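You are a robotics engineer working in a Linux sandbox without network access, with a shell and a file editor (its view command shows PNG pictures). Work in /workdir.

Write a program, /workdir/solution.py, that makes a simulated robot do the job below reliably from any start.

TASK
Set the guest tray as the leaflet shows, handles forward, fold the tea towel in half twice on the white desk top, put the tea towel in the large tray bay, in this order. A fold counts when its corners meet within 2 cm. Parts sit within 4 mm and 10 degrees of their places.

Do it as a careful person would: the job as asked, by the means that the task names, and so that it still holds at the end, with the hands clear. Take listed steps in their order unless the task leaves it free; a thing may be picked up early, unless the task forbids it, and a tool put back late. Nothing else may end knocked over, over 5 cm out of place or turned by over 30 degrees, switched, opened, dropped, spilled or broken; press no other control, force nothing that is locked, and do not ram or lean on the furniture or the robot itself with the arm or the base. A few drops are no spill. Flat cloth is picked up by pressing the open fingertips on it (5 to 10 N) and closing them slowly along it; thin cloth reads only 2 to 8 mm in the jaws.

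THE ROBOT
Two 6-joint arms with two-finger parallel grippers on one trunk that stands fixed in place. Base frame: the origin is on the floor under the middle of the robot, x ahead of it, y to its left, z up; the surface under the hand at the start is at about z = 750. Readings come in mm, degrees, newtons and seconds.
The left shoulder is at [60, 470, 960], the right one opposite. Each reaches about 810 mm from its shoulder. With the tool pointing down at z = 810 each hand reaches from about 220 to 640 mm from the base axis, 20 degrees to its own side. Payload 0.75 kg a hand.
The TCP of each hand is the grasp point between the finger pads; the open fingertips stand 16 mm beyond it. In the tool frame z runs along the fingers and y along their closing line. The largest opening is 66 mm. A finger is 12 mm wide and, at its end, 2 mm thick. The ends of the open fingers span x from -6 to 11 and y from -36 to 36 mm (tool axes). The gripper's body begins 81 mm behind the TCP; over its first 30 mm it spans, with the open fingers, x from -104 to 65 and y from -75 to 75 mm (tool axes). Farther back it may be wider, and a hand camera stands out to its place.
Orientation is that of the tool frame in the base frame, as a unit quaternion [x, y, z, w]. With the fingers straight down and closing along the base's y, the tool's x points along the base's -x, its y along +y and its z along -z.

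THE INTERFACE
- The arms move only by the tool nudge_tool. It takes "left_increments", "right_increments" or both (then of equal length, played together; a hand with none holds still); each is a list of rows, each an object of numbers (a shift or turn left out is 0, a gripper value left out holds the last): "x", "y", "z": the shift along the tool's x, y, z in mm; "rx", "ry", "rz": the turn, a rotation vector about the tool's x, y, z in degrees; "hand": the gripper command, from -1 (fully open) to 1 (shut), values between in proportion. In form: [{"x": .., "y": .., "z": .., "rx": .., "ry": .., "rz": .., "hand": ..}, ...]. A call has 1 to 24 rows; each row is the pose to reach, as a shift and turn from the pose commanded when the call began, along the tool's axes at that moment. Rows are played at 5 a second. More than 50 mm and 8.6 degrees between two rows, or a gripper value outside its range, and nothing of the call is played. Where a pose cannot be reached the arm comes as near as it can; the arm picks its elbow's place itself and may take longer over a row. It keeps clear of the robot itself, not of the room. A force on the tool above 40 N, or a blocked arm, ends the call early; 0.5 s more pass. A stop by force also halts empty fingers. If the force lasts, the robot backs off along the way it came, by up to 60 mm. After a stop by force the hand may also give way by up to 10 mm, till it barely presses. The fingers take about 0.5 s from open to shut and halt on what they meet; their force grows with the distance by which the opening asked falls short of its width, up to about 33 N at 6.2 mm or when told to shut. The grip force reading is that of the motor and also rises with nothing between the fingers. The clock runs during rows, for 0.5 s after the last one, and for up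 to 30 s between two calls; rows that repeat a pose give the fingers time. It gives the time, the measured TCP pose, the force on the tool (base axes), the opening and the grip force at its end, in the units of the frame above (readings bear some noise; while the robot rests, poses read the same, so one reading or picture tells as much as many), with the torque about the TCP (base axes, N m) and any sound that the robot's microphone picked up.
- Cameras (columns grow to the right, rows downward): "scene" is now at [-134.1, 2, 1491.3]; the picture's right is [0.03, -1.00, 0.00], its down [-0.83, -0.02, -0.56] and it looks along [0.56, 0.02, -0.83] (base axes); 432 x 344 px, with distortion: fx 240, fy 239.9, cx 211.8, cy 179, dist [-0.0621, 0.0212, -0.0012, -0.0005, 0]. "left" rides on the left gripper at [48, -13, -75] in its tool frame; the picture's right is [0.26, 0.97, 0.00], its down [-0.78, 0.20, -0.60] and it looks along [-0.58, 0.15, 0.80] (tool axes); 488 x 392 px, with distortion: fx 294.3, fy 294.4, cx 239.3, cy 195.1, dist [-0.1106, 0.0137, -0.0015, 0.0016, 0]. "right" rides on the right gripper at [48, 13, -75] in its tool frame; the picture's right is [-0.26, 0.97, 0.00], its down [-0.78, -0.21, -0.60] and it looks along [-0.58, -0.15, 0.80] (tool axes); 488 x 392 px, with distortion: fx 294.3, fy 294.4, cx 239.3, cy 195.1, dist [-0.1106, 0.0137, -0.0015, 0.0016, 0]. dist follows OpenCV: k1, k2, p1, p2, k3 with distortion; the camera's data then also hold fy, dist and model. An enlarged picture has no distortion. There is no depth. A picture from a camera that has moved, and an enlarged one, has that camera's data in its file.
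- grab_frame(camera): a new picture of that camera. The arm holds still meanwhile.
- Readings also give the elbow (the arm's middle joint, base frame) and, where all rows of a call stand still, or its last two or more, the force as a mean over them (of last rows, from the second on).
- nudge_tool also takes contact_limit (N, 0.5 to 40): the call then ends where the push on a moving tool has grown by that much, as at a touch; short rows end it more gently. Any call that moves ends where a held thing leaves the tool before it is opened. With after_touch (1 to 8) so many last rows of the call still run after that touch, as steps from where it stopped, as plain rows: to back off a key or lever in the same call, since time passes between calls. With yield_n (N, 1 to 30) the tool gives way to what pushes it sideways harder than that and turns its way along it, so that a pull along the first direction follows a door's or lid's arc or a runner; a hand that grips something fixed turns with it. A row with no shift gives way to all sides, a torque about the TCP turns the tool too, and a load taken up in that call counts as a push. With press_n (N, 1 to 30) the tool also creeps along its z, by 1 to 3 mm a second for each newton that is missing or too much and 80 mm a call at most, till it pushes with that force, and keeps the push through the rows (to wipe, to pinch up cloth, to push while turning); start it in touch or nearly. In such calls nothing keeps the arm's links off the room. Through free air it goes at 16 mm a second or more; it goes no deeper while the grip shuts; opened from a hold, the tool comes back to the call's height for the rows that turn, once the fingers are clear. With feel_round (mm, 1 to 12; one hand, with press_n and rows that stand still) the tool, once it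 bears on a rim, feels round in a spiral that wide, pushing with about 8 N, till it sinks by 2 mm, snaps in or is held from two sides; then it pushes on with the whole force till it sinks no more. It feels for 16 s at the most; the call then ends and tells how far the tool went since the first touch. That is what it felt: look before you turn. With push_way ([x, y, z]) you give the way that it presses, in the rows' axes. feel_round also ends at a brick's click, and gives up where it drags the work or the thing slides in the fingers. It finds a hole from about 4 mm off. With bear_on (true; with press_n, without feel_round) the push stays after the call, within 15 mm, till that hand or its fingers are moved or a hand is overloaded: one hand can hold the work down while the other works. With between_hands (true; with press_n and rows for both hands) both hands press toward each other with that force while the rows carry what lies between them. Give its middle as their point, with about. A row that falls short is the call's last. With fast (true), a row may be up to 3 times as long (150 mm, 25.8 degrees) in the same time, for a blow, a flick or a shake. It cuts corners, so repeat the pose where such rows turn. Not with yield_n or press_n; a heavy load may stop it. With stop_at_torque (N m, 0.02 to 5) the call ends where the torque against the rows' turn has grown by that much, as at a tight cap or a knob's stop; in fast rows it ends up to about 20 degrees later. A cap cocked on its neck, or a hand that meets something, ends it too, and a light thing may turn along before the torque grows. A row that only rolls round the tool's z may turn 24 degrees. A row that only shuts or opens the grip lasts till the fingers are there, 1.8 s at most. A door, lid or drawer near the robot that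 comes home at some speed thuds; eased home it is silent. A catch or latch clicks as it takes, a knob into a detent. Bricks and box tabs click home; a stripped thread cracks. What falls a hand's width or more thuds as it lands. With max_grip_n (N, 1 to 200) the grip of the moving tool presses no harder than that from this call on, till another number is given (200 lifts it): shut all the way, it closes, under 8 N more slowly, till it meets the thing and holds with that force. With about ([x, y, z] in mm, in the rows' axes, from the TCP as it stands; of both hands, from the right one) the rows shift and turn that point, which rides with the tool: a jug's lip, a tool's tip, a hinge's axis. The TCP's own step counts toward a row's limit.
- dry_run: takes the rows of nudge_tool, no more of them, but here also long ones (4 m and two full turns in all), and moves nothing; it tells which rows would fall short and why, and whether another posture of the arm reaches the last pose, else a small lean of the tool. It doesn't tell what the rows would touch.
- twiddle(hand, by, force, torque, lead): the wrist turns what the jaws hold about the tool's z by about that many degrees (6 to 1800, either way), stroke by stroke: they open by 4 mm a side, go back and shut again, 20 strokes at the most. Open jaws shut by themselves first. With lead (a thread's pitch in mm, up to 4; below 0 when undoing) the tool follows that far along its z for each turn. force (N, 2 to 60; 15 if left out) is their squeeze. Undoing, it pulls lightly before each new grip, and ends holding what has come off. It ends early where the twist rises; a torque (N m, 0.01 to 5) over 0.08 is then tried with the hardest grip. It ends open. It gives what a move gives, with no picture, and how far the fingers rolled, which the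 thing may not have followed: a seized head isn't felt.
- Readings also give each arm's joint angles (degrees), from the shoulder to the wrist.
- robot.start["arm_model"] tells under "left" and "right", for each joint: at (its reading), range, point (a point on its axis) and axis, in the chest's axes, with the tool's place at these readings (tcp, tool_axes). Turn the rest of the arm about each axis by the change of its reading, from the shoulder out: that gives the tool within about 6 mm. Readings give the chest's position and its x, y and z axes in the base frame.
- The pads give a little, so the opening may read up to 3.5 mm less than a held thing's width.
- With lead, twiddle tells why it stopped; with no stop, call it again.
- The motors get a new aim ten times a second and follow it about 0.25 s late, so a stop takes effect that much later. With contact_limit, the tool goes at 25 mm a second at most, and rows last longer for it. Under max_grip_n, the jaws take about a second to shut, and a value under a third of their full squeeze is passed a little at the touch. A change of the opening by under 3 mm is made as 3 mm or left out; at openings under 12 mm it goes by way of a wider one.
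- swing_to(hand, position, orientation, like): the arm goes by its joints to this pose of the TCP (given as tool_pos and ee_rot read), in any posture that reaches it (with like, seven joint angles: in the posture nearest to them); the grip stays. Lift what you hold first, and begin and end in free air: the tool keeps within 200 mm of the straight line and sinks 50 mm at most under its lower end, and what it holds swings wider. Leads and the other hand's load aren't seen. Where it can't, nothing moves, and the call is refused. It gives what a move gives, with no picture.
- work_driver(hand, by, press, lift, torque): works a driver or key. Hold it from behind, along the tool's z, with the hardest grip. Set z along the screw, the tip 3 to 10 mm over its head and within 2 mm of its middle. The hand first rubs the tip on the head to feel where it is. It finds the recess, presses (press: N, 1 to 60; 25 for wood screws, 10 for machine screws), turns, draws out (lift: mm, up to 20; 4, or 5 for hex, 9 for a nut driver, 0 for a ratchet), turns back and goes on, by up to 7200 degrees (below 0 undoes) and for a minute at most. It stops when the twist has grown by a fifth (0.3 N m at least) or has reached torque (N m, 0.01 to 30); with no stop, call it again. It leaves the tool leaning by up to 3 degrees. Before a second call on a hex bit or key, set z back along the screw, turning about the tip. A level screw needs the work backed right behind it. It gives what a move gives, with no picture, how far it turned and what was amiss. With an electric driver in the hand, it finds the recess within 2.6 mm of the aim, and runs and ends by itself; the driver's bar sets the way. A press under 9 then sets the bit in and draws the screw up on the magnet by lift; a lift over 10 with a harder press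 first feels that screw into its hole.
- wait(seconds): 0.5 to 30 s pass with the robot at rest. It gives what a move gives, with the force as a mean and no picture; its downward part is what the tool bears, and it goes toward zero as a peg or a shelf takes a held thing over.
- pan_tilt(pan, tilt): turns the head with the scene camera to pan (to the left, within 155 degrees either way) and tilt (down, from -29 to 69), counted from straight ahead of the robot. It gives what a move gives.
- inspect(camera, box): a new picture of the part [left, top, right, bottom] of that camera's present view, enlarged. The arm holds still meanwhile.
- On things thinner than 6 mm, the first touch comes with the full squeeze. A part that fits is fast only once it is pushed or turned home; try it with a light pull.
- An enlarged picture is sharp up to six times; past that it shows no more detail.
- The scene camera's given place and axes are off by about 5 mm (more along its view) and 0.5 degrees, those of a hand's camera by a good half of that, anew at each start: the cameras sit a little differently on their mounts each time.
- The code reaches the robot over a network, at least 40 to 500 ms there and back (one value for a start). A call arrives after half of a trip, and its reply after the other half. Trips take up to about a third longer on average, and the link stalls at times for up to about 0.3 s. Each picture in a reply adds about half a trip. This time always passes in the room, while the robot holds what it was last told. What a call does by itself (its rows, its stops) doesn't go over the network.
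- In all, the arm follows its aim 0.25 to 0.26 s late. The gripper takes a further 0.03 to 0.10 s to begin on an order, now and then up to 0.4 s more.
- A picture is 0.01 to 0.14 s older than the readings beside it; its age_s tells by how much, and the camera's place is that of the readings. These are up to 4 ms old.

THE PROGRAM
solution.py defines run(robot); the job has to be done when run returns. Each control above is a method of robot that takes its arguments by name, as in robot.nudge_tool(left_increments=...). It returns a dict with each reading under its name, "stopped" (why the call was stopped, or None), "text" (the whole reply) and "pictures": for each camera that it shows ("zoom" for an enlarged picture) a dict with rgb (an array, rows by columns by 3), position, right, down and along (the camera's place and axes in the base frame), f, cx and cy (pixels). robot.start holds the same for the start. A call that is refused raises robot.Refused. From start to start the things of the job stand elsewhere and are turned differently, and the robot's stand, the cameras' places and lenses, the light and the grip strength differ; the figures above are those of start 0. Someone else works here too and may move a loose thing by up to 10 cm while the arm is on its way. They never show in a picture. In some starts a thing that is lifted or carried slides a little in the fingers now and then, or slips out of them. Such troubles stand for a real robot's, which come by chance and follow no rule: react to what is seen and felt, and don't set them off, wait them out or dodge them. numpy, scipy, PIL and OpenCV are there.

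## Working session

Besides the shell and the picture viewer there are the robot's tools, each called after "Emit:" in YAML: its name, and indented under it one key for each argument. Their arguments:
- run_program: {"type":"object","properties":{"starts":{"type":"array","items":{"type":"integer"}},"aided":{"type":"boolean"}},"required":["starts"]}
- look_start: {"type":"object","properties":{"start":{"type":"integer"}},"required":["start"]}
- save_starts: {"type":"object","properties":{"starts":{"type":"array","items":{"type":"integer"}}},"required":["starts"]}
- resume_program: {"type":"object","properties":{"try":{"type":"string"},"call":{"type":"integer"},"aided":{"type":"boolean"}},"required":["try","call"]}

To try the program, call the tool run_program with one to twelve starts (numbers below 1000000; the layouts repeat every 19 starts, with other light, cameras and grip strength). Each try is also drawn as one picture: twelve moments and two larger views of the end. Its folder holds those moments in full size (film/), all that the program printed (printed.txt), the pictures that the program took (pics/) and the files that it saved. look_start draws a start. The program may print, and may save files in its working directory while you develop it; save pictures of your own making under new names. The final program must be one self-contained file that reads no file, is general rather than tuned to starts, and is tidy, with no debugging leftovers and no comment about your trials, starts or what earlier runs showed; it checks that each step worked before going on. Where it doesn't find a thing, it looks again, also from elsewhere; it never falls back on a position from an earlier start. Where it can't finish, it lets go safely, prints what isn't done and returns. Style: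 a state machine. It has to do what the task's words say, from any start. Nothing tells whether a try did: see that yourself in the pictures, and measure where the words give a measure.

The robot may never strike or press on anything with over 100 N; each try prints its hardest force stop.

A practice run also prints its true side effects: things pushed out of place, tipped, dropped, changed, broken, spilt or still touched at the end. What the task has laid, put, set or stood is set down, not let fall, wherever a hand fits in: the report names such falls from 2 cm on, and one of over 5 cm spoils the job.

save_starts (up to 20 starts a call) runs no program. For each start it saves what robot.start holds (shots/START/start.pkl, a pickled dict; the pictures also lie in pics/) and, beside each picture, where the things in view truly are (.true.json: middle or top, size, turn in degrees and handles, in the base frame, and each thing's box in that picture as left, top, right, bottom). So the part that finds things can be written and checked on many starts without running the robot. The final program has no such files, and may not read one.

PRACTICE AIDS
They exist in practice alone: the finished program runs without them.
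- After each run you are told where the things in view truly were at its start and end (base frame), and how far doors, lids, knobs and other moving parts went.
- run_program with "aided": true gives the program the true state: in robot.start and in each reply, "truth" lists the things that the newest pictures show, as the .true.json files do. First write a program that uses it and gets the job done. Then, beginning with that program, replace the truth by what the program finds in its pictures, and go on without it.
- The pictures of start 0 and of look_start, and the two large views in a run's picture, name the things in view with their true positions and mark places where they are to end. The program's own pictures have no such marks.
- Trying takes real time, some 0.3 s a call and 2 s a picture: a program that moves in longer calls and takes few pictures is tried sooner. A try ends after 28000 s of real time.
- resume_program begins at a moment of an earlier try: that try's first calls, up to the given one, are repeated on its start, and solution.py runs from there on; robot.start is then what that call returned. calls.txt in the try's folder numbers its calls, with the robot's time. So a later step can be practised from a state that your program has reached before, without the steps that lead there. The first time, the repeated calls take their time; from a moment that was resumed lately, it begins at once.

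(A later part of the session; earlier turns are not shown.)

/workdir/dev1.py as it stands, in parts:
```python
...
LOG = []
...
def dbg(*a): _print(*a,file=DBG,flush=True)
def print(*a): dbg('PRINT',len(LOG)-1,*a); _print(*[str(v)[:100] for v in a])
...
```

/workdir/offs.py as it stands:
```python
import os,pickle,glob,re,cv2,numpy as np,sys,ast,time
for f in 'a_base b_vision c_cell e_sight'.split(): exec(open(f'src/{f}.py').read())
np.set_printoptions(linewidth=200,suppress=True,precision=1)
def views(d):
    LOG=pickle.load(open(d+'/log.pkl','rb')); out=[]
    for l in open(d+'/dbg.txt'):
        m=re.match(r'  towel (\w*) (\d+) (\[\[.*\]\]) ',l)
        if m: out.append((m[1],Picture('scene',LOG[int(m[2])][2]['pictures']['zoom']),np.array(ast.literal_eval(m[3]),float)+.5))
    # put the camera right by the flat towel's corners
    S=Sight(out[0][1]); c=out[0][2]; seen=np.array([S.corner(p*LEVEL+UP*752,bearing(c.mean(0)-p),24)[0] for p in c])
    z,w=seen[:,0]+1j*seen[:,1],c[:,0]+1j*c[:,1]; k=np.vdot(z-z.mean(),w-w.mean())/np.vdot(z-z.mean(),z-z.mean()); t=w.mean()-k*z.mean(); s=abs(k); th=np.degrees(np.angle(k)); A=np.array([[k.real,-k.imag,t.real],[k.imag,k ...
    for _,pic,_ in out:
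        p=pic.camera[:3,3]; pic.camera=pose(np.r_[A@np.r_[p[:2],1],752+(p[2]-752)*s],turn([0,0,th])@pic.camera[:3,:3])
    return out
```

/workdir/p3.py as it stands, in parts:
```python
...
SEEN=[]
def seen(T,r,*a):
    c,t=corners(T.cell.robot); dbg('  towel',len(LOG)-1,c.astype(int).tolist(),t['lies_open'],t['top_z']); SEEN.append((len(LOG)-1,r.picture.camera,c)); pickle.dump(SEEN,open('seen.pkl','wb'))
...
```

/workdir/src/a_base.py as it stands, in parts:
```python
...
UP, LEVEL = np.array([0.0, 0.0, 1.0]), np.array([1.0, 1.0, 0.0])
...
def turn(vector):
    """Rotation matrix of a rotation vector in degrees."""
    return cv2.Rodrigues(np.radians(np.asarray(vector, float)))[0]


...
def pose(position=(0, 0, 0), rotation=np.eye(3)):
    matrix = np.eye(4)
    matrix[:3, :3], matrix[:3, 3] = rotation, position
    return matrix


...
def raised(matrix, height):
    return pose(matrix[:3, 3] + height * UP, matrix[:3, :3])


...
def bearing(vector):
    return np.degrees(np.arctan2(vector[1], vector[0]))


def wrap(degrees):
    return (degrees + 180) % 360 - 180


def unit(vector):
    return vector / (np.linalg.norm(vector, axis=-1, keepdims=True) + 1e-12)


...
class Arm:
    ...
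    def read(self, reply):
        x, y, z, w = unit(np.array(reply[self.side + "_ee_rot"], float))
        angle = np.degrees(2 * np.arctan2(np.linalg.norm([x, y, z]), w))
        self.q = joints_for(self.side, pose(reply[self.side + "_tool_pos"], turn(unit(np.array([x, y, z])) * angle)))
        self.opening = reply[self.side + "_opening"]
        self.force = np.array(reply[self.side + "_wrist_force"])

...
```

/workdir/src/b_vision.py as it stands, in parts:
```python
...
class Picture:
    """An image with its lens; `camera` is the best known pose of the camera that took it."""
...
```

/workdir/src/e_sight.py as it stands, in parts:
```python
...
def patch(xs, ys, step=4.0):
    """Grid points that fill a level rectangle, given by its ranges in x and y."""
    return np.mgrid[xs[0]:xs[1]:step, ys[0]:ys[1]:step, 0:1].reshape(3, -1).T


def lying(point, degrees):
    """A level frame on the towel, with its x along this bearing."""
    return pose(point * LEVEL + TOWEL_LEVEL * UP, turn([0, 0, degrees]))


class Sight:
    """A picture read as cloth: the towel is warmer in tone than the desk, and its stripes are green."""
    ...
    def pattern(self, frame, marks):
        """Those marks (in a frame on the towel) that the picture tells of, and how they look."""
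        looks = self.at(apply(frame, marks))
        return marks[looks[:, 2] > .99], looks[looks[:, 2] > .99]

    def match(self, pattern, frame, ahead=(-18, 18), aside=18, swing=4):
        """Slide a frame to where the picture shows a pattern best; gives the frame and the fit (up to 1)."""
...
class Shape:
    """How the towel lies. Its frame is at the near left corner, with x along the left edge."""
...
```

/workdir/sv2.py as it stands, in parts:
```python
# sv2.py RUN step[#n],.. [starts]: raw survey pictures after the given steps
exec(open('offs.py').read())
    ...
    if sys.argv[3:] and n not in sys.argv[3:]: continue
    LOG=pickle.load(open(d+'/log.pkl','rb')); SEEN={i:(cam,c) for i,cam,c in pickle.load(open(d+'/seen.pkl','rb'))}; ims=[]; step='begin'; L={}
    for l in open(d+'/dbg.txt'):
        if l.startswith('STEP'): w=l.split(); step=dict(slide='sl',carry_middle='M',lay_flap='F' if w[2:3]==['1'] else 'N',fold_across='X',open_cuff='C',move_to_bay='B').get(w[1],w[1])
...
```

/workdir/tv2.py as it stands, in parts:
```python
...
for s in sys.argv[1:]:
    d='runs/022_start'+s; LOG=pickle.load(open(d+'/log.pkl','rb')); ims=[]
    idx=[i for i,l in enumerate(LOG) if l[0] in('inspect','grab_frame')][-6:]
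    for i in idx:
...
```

View /workdir/v/a.png

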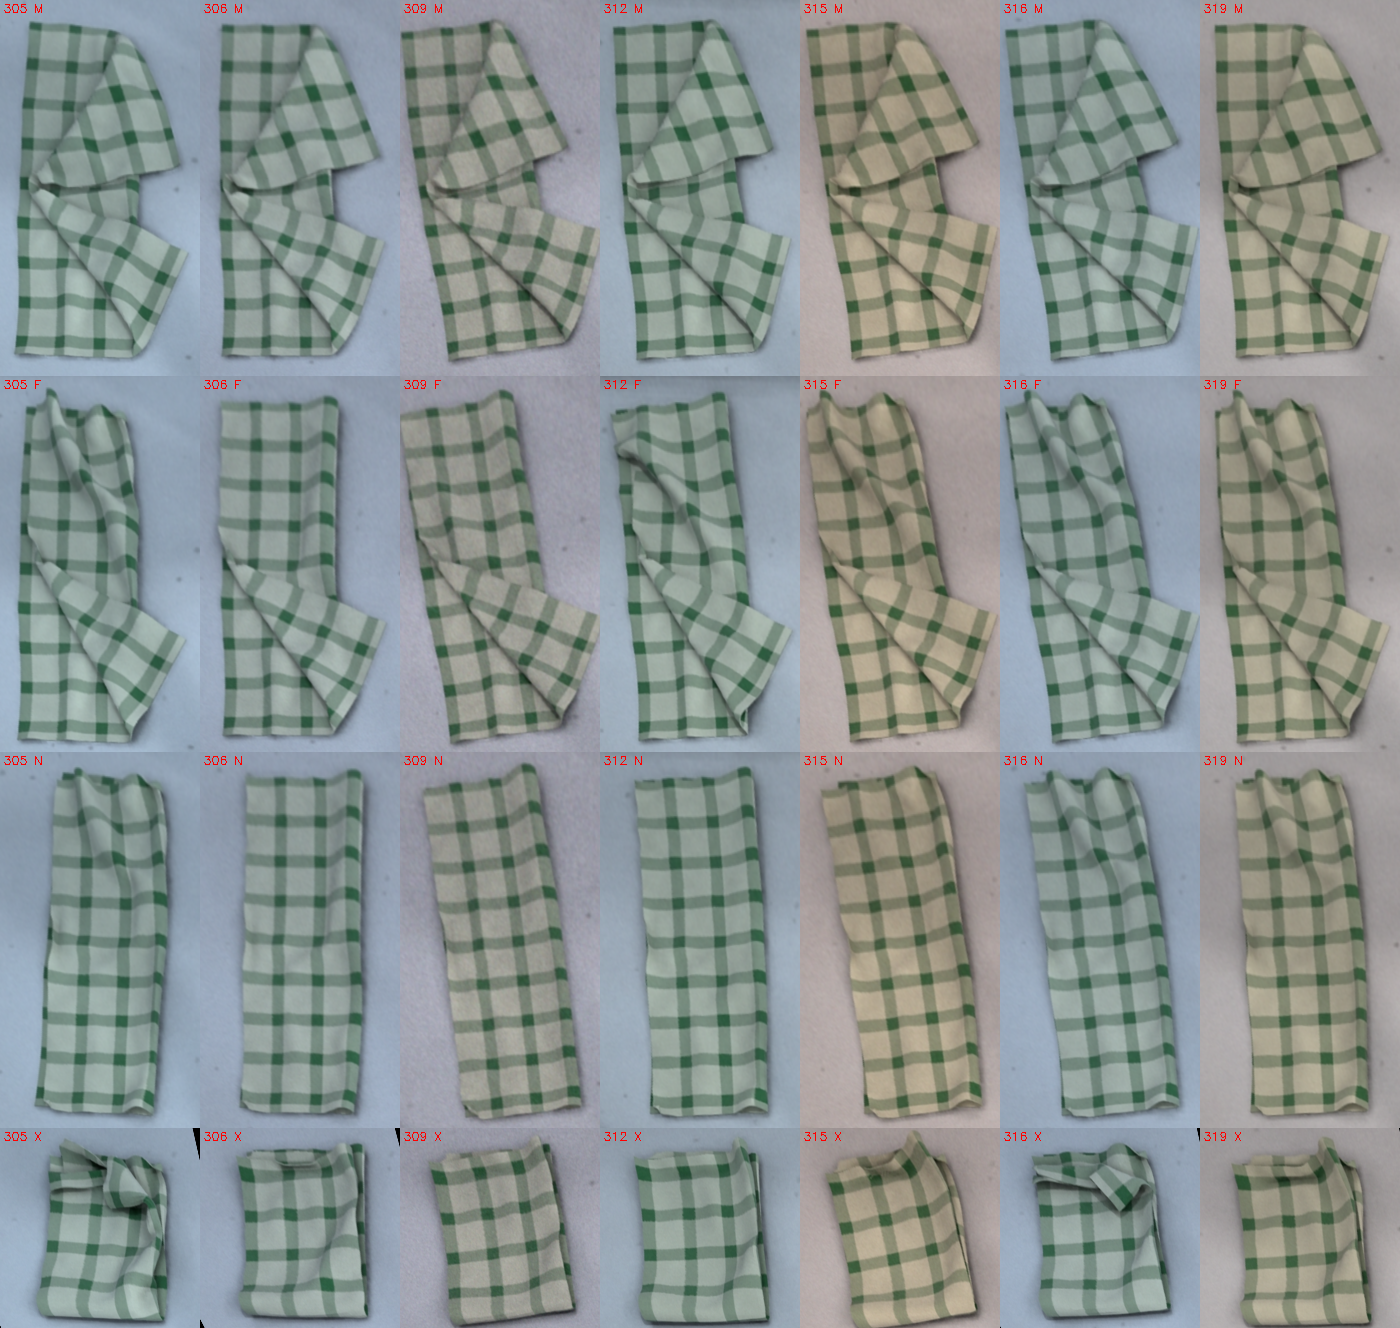

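```bash
cd /workdir && cat > tv4.py <<'E'
import sys; from plan import *
rows=[]
for s in sys.argv[1:]:
    d='runs/022_start'+s; LOG=pickle.load(open(d+'/log.pkl','rb')); ims=[]
    F=[int(l.split()[2]) for l in open(d+'/dbg.txt') if l.startswith('  towel FLAP')]
    for f in F[:2]:
      g=[i for i in range(f) if LOG[i][0]=='grab_frame']
      for i in g[-3:]:
        p=list(LOG[i][2]['pictures'].values())[0]['rgb'].astype(float)[40:300,80:400]
        im=np.clip(p*170/np.percentile(p,75),0,255).astype(np.uint8)[:,:,::-1]; im=cv2.resize(im,(280,228)); cv2.putText(im,s+' '+str(i),(3,12),0,.45,(0,0,255),1); ims.append(im)
    rows.append(np.hstack(ims))
cv2.imwrite('v/a.png',np.vstack(rows))
E
python3 tv4.py 203 207 245 241
```

```text
(no output)
```

View /workdir/v/a.png

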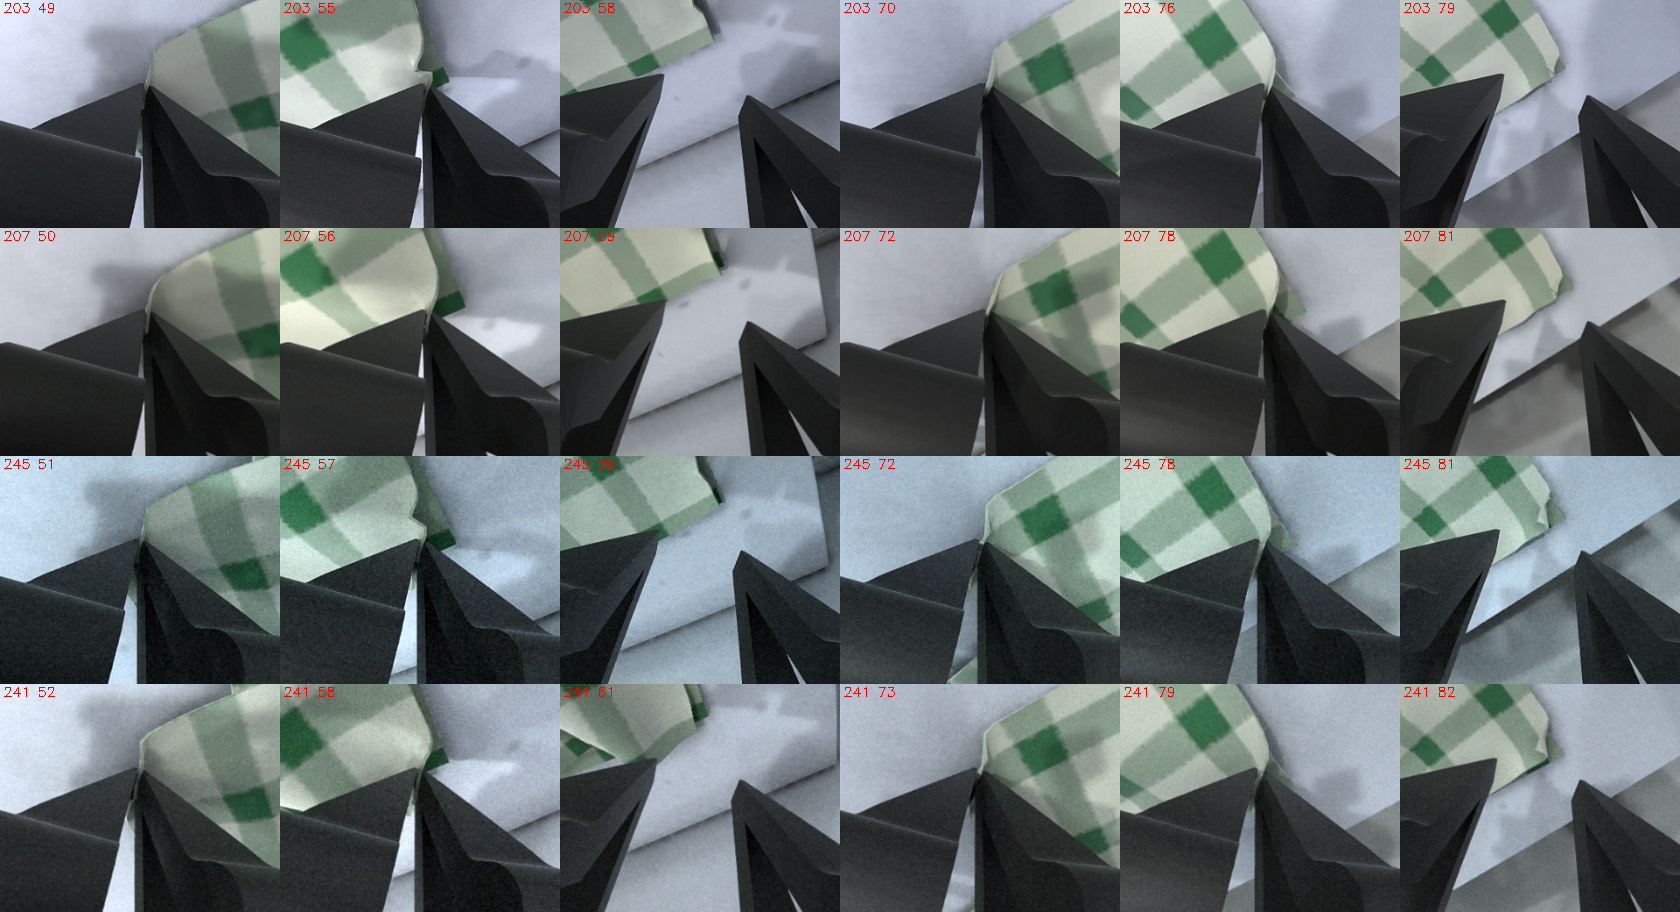

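```bash
cd /workdir && cat > off9.py <<'E'
exec(open('offs.py').read())
for d in sorted(glob.glob('runs/02[12]_*')):
    try: V=views(d)
    except Exception: continue
    T={t:(p,c) for t,p,c in V}
    if 'SECOND' not in T or 'laid' not in T: continue
    c=T['SECOND'][1]
    if np.linalg.norm(c[0]-c[3])>35: continue
    flat=Shape(Sight(T['begin'][0])); pat=flat.sight.pattern(flat.frame,patch((55,175),(-125,-12))); r=[d[5:]]
    for tag in('laid','SECOND'):
        p,cc=T[tag]; u=unit((cc[3]-V[0][2][0])*LEVEL); f=raised(lying(cc[3],bearing(u)),10)@pose((0,0,0),turn([0,180,0]))
        g,fit=Sight(p).match(pat,f,(-24,24),20,10); r.append(f'{tag} {(g[:3,3]-cc[3])[:2]} {wrap(bearing(g[:3,0])-bearing(f[:3,0])):.0f} fit {fit:.2f}')
    print(*r,'true',(c[0]-c[3])[:2])
for d in sorted(glob.glob('runs/029_*')):
    LOG=pickle.load(open(d+'/log.pkl','rb')); SEEN={i:(cam,c) for i,cam,c in pickle.load(open(d+'/seen.pkl','rb'))}; step='begin'; L={}
    for l in open(d+'/dbg.txt'):
        if l.startswith('STEP'): step=' '.join(l.split()[1:3])
        if l.startswith('SURVEY'): L[step]=int(l.split()[1])
    if 'lay_flap -1' not in L: continue
    def S(i): p=Picture('scene',LOG[i][2]['pictures']['zoom']); p.camera=SEEN[i][0]; return Sight(p)
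    a,b=L['lay_flap 1'],L['lay_flap -1']; s=Shape(S(a)); print(d[-3:],'c0 est-true',(s.frame[:3,3]-SEEN[a][1][0])[:2],'moved in N',(SEEN[b][1]-SEEN[a][1])[[0,3],:2].ravel(),[l.strip() for l in open(d+'/dbg.txt') if l.startswith('    hold') and a<int(l.split()[1])<b][-1],'c0',SEEN[b][1][0],'c1',SEEN[b][1][1])
E
OMP_NUM_THREADS=1 python3 off9.py
```

```text
021_start227 laid [ 0.8 -0.6] -1 fit 0.87 SECOND [-0.9  4.1] 1 fit 0.90 true [7. 9.]
021_start260 laid [ -3.6 -15.9] -2 fit 0.88 SECOND [ -3.9 -15.4] -2 fit 0.89 true [ 1. -6.]
022_start207 laid [-6.9 -1.8] 2 fit 0.84 SECOND [-5.7 -7.8] -0 fit 0.87 true [0. 1.]
022_start222 laid [ -0.4 -14.5] -3 fit 0.88 SECOND [ -0.6 -14. ] -2 fit 0.89 true [ 4. -4.]
022_start226 laid [16.1 16.1] 5 fit 0.87 SECOND [16.1 16.1] 5 fit 0.87 true [3. 7.]
022_start241 laid [-24.7  12.8] 7 fit 0.76 SECOND [-18.5  12.5] 6 fit 0.80 true [-17.  14.]
022_start245 laid [-1.  -5.5] -0 fit 0.82 SECOND [-0.8 -5. ] 0 fit 0.86 true [6. 2.]
022_start260 laid [-13.5  -2.7] 4 fit 0.84 SECOND [-11.5  -8.1] 2 fit 0.86 true [-8. -2.]
305 c0 est-true [0.  1.5] moved in N [-5. 20. -4. -4.] hold 77 [311.6 531.7 767.7] 1.9 c0 [310. 552. 752.] c1 [314. 528. 759.]
306 c0 est-true [-2.  -4.5] moved in N [ -7.  13. -10.   0.] hold 67 [307.9 545.8 765.7] 2.2 c0 [305. 566. 751.] c1 [309. 552. 759.]
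309 c0 est-true [7.5 2. ] moved in N [-8. 12. -8.  0.] hold 100 [278.5 470.9 768.5] 2.2 c0 [262. 483. 751.] c1 [268. 474. 758.]
312 c0 est-true [7. 0.] moved in N [-9. 16. -7. -4.] hold 80 [292.7 496.8 765.9] 1.8 c0 [281. 514. 751.] c1 [287. 498. 759.]
315 c0 est-true [ 1.  -0.5] moved in N [-8. 18. -5. -4.] hold 68 [302.2 522.5 767.1] 1.8 c0 [298. 543. 752.] c1 [301. 525. 758.]
316 c0 est-true [3. 6.] moved in N [-5. 17. -4. -4.] hold 88 [299.4 521.6 764. ] 1.9 c0 [294. 535. 752.] c1 [301. 519. 758.]
319 c0 est-true [7. 6.] moved in N [-3. 15. -2. -3.] hold 78 [313.2 501.1 768. ] 1.8 c0 [307. 513. 752.] c1 [311. 497. 758.]
```

```bash
cd /workdir && wc -l src/*.py *.py | tail -50 && cat src/a_base.py
```

```text
    72 e11.py
    43 e12.py
    17 e13.py
    18 e14.py
    17 e15.py
    32 e2.py
    26 e3.py
    31 e4.py
    27 e5.py
    15 e6.py
    37 e7.py
    12 e8.py
    10 e9.py
     5 ed.py
     7 hand.py
    34 kin.py
    30 mock.py
    18 mont.py
     8 names.py
    56 off1.py
    17 off2.py
     9 off3.py
    16 off4.py
    10 off5.py
    24 off6.py
    18 off7.py
    14 off8.py
    21 off9.py
    33 offplan.py
    14 offs.py
    25 p1.py
    17 p2.py
    34 p3.py
    32 plan.py
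    20 replay.py
    13 sheet.py
     2 smoke.py
    18 smoke2.py
    15 smoke3.py
  1673 solution.py
    18 sv.py
    18 sv2.py
    16 tile.py
     9 tv.py
    11 tv2.py
     9 tv3.py
    12 tv4.py
    31 vis0.py
   107 vis1.py
  5352 total
import cv2
import numpy as np
from scipy.interpolate import PchipInterpolator

DESK = 750.0
UP, LEVEL = np.array([0.0, 0.0, 1.0]), np.array([1.0, 1.0, 0.0])
SIDES = ("left", "right")


class Trouble(Exception):
    """A step did not work out as planned."""


class GiveUp(Trouble):
    """The job cannot be finished."""


# ---------------------------------------------------------------- geometry

def turn(vector):
    """Rotation matrix of a rotation vector in degrees."""
    return cv2.Rodrigues(np.radians(np.asarray(vector, float)))[0]


def turn_vector(rotation):
    """Rotation vector, in degrees, of a rotation matrix."""
    skew = np.array([rotation[2, 1] - rotation[1, 2], rotation[0, 2] - rotation[2, 0],
                     rotation[1, 0] - rotation[0, 1]]) / 2
    sine, cosine = np.linalg.norm(skew), (np.trace(rotation[:3, :3]) - 1) / 2
    if cosine < -0.9:
        return np.degrees(cv2.Rodrigues(np.ascontiguousarray(rotation[:3, :3]))[0].ravel())
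    return np.degrees(skew * np.arctan2(sine, cosine) / max(sine, 1e-12))


def pose(position=(0, 0, 0), rotation=np.eye(3)):
    matrix = np.eye(4)
    matrix[:3, :3], matrix[:3, 3] = rotation, position
    return matrix


def small_pose(six):
    return pose(six[:3], turn(six[3:6]))


def inverse(matrix):
    return pose(-matrix[:3, 3] @ matrix[:3, :3], matrix[:3, :3].T)


def apply(matrix, points):
    return np.asarray(points, float) @ matrix[:3, :3].T + matrix[:3, 3]


def raised(matrix, height):
    return pose(matrix[:3, 3] + height * UP, matrix[:3, :3])


def spun(matrix, degrees):
    return matrix @ pose(rotation=turn([0, 0, degrees]))


def heading(degrees):
    """Level unit vector(s) of the given bearing(s)."""
    angle = np.radians(degrees)
    return np.stack([np.cos(angle), np.sin(angle), 0 * angle], -1)


def bearing(vector):
    return np.degrees(np.arctan2(vector[1], vector[0]))


def wrap(degrees):
    return (degrees + 180) % 360 - 180


def unit(vector):
    return vector / (np.linalg.norm(vector, axis=-1, keepdims=True) + 1e-12)


def tool_pose(point, yaw, lean, at=(0, 0, 0)):
    """Pose that has the tool's point `at` on `point`, the fingers leaning toward `yaw`."""
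    rotation = turn([0, 0, yaw]) @ turn([0, 180 - lean, 0])
    return pose(point - rotation @ np.asarray(at, float), rotation)


# -------------------------------------------------------------------- arms

SHOULDER = {"left": np.array([60.0, 470.0, 960.0]), "right": np.array([60.0, -470.0, 960.0])}
UPPER_ARM, FOREARM, HAND = np.array([59.55, 0.0, 300.0]), 300.0, 199.5
WRIST_TO_TOOL = turn([0, 90, 0])
JOINT_LOW = np.array([-120, -95, 16, -120, 14, -168])
JOINT_HIGH = np.array([120, 66, 170, 120, 120, 168])
LINK_WEIGHT = np.array([[0, 0, 0], [.8, .7, .9], [0, .7, .9], [0, 0, .9], [0, 0, .9], [0, 0, .9]]) * 9.81e-3


def chain(side, q):
    """Tool pose of the ideal arm and the torques that its weight puts on the joints."""
    frames = [turn([0, 0, q[0]])]
    for vector in ([0, q[1], 0], [0, q[2] - 90, 0], [q[3], 0, 0], [0, q[4], 0], [q[5], 0, 0]):
        frames.append(frames[-1] @ turn(vector))
    shoulder = SHOULDER[side]
    elbow = shoulder + frames[1] @ UPPER_ARM
    wrist = elbow + frames[2][:, 0] * FOREARM
    axes = np.array([frame[:, k] for frame, k in zip(frames, (2, 1, 1, 0, 1, 0))])
    pivots = np.array([shoulder, shoulder, elbow, wrist, wrist, wrist])
    masses = np.array([.3 * shoulder + .7 * elbow, (elbow + wrist) / 2, wrist + 100 * axes[5]])
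    lever = LINK_WEIGHT @ masses - LINK_WEIGHT.sum(1)[:, None] * pivots
    torque = lever[:, 0] * axes[:, 1] - lever[:, 1] * axes[:, 0]
    return pose(wrist + HAND * axes[5], frames[5] @ WRIST_TO_TOOL), torque


def joints_for(side, tool):
    """Joint angles of the ideal arm for a tool pose, or None beyond its reach."""
    wrist = tool[:3, 3] - HAND * tool[:3, 2] - SHOULDER[side]
    span, upper = np.linalg.norm(wrist), np.linalg.norm(UPPER_ARM)
    if not 30 < span < upper + FOREARM:
        return None
    at_shoulder = np.degrees(np.arccos((upper ** 2 + span ** 2 - FOREARM ** 2) / (2 * upper * span)))
    at_elbow = np.degrees(np.arccos((upper ** 2 + FOREARM ** 2 - span ** 2) / (2 * upper * FOREARM)))
    slant = np.degrees(np.arccos(wrist[2] / span)) - at_shoulder
    q1 = slant - np.degrees(np.arctan2(UPPER_ARM[0], UPPER_ARM[2]))
    pitch = slant + 90 - at_elbow
    m = (turn([0, 0, bearing(wrist)]) @ turn([0, pitch, 0])).T @ tool[:3, :3] @ WRIST_TO_TOOL.T
    wrist_angles = np.arctan2(m[1, 0], -m[2, 0]), np.arccos(np.clip(m[0, 0], -1, 1)), np.arctan2(m[0, 1], m[0, 2])
    return np.r_[bearing(wrist), q1, pitch - q1 + 90, np.degrees(wrist_angles)]


def true_pose(side, q, errors):
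    """Where the tool really is, given the arm's errors: joint zeros, flex, and seat of the base."""
    bent = q + errors[:6] + np.r_[0, errors[6:10], 0] * chain(side, q)[1]
    return base_error(side, errors) @ chain(side, bent)[0]


def base_error(side, errors):
    return pose(SHOULDER[side]) @ small_pose(errors[10:16]) @ pose(-SHOULDER[side])


def sag_and_slack(torque):
    """How far each soft joint sags under load, and how far friction holds it back."""
    sag = np.array([0, .1, 0, 0, .08, 0]) + np.array([0, .15, .125, 0, .5, 0]) * torque
    slack = np.array([.3, .12, 0, .12, .12, .35]) + np.array([0, .08, .13, 0, 0, 0]) * abs(torque)
    return sag, slack


class Arm:
    """Moves one arm to true poses, making up for its errors, sag and friction."""

    def __init__(self, robot, side, errors):
        self.robot, self.side, self.errors = robot, side, errors
        self.read(robot.start)
        self.aimed = self.q

    def read(self, reply):
        x, y, z, w = unit(np.array(reply[self.side + "_ee_rot"], float))
        angle = np.degrees(2 * np.arctan2(np.linalg.norm([x, y, z]), w))
        self.q = joints_for(self.side, pose(reply[self.side + "_tool_pos"], turn(unit(np.array([x, y, z])) * angle)))
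        self.opening = reply[self.side + "_opening"]
        self.force = np.array(reply[self.side + "_wrist_force"])

    def tool(self, q=None):
        return true_pose(self.side, self.q if q is None else q, self.errors())

    def solve(self, tool, rough=False):
        """Joint readings at which the tool really has this pose, or None."""
        errors = self.errors()
        q = joints_for(self.side, inverse(base_error(self.side, errors)) @ tool)
        if q is None:
            return None
        q = q - errors[:6]
        if not rough:
            q = q - np.r_[0, errors[6:10], 0] * chain(self.side, q)[1]
        q[5] = wrap(q[5])
        return q

    def margin(self, tool):
        """Degrees that the tightest joint has to spare at this pose."""
        q = self.solve(tool, rough=True)
        return -90.0 if q is None else min((q - JOINT_LOW).min(), (JOINT_HIGH - q).min())

    def ease(self, tool):
        """Like `margin`, but wary of a stretched elbow, where the arm is hard to steer."""
        q = self.solve(tool, rough=True)
        return -90.0 if q is None else min((q - JOINT_LOW).min() + 6, (JOINT_HIGH - q).min() + 6, q[2] - 22)

    def within_reach(self, tool):
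        """The pose, drawn toward the shoulder as far as the arm needs."""
        tool = tool.copy()
        for _ in range(40):
            if self.ease(tool) < 6:
                tool[:3, 3] += 4 * unit((SHOULDER[self.side] - tool[:3, 3]) * LEVEL)
        return tool

    def command(self, q, way=0):
        """The pose to ask for so that the joints get to q, turning this way against their friction."""
        sag, slack = sag_and_slack(chain(self.side, q)[1])
        return chain(self.side, q - sag + slack * way)[0]

    def send(self, rows, **options):
        reply = self.robot.nudge_tool(**{self.side + "_increments": rows}, **options)
        self.read(reply)
        if reply["stopped"]:
            raise Trouble(f"the {self.side} arm was stopped: {reply['stopped']}")

    def play(self, path, **options):
        """Go through a list of joint readings, and end with no push left on the joints."""
        for part in np.array_split(np.array(path), -(-len(path) // 20)):
            origin = inverse(self.command(self.q + np.clip((self.aimed - self.q) / 2, -.3, .3)))
            last, way, commands = self.q, np.zeros(6), []
            for q in part:
                turning = abs(q - last) > 0.05
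                way, last = np.where(turning, np.sign(q - last), way), np.where(turning, q, last)
                commands.append(self.command(q, way))
            rows, self.aimed = [np.zeros(6)], part[-1]
            for command in commands + 2 * commands[-1:] + [self.command(self.aimed)]:
                row = np.r_[(origin @ command)[:3, 3], turn_vector(origin @ command)]
                length = np.linalg.norm((row - rows[-1]).reshape(2, 3), axis=1) / [48, 8.4]
                rows += list(np.linspace(rows[-1], row, int(length.max()) + 2)[1:])
            for first in range(1, len(rows), 24):
                steps = [inverse(small_pose(rows[first - 1])) @ small_pose(row) for row in rows[first:first + 24]]
                self.send([dict(zip(("x", "y", "z", "rx", "ry", "rz"), np.r_[step[:3, 3], turn_vector(step)].tolist()))
                           for step in steps], **options)
            if abs(self.q - self.aimed).max() > 12:
                raise Trouble(f"the {self.side} hand fell short of its aim")

    def paced(self, joints_at, speed):
        """Cut a path (a function on 0..1) into rows that start and end gently."""
        marks = np.linspace(0, 1, 61)
        tools = [chain(self.side, joints_at(mark))[0] for mark in marks]
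        steps = [inverse(a) @ b for a, b in zip(tools, tools[1:])]
        effort = np.cumsum([0] + [max(np.linalg.norm(step[:3, 3]) / speed,
                                      np.linalg.norm(turn_vector(step)) / 6.0, 1e-6) for step in steps])
        shares = np.cumsum(np.r_[.5, np.ones(int(effort[-1])), .5]) if effort[-1] > .5 else np.ones(1)
        return [joints_at(mark) for mark in np.interp(shares / shares[-1] * effort[-1], effort, marks)]

    def swing(self, route, speed=27.0):
        """Go by way of these joint readings, all joints turning evenly between them."""
        route = np.array(route)
        marks = np.cumsum(np.r_[0, abs(np.diff(route, axis=0)).max(1) + 1e-6])
        self.play(self.paced(lambda t: np.array([np.interp(t * marks[-1], marks, angles) for angles in route.T]), speed))

    def follow(self, tool_at, speed=20.0, **options):
        """Lead the tool from where it is along a path of true poses (a function on 0..1)."""
        def joints_at(t):
            q = self.solve(tool_at(t))
            if q is None:
                raise Trouble(f"the path is beyond the reach of the {self.side} arm")
            return q
        lag = self.q - joints_at(0)
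        self.play(self.paced(lambda t: joints_at(t) + (1 - t) ** 2 * lag, speed), **options)

    def line(self, goal, speed=20.0):
        start = self.tool()
        swivel = turn_vector(start[:3, :3].T @ goal[:3, :3])
        self.follow(lambda t: pose(start[:3, 3] + t * (goal - start)[:3, 3], start[:3, :3] @ turn(t * swivel)), speed)

    def settle(self, point, at=(0, 0, 0), within=1.0, tries=3, **options):
        """Bring the tool's point `at` onto a nearby `point`, by the shoulder and the wrist alone."""
        fine = np.eye(6)[[1, 3, 4]]
        for _ in range(tries):
            start = end = self.q
            if np.linalg.norm((point - apply(self.tool(), at)) * [1, 1, .4]) < within:
                break
            for _ in range(2):
                here = apply(self.tool(end), at)
                slopes = np.array([apply(self.tool(end + .1 * step), at) - here for step in fine]) / .1
                end = end + np.linalg.solve(slopes.T, point - here) @ fine
            end = np.where(abs(end - start) > .12, end, start)
            self.play(self.paced(lambda t: start + t * (end - start), 7), **options)
        return point - apply(self.tool(), at)

    def jaws(self, *openings, **options):
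        """Set the jaws to these openings (mm), a row each, with the arm standing still."""
        self.send([{"hand": float(np.clip(1 - opening / 33, -1, 1))} for opening in openings], **options)
```

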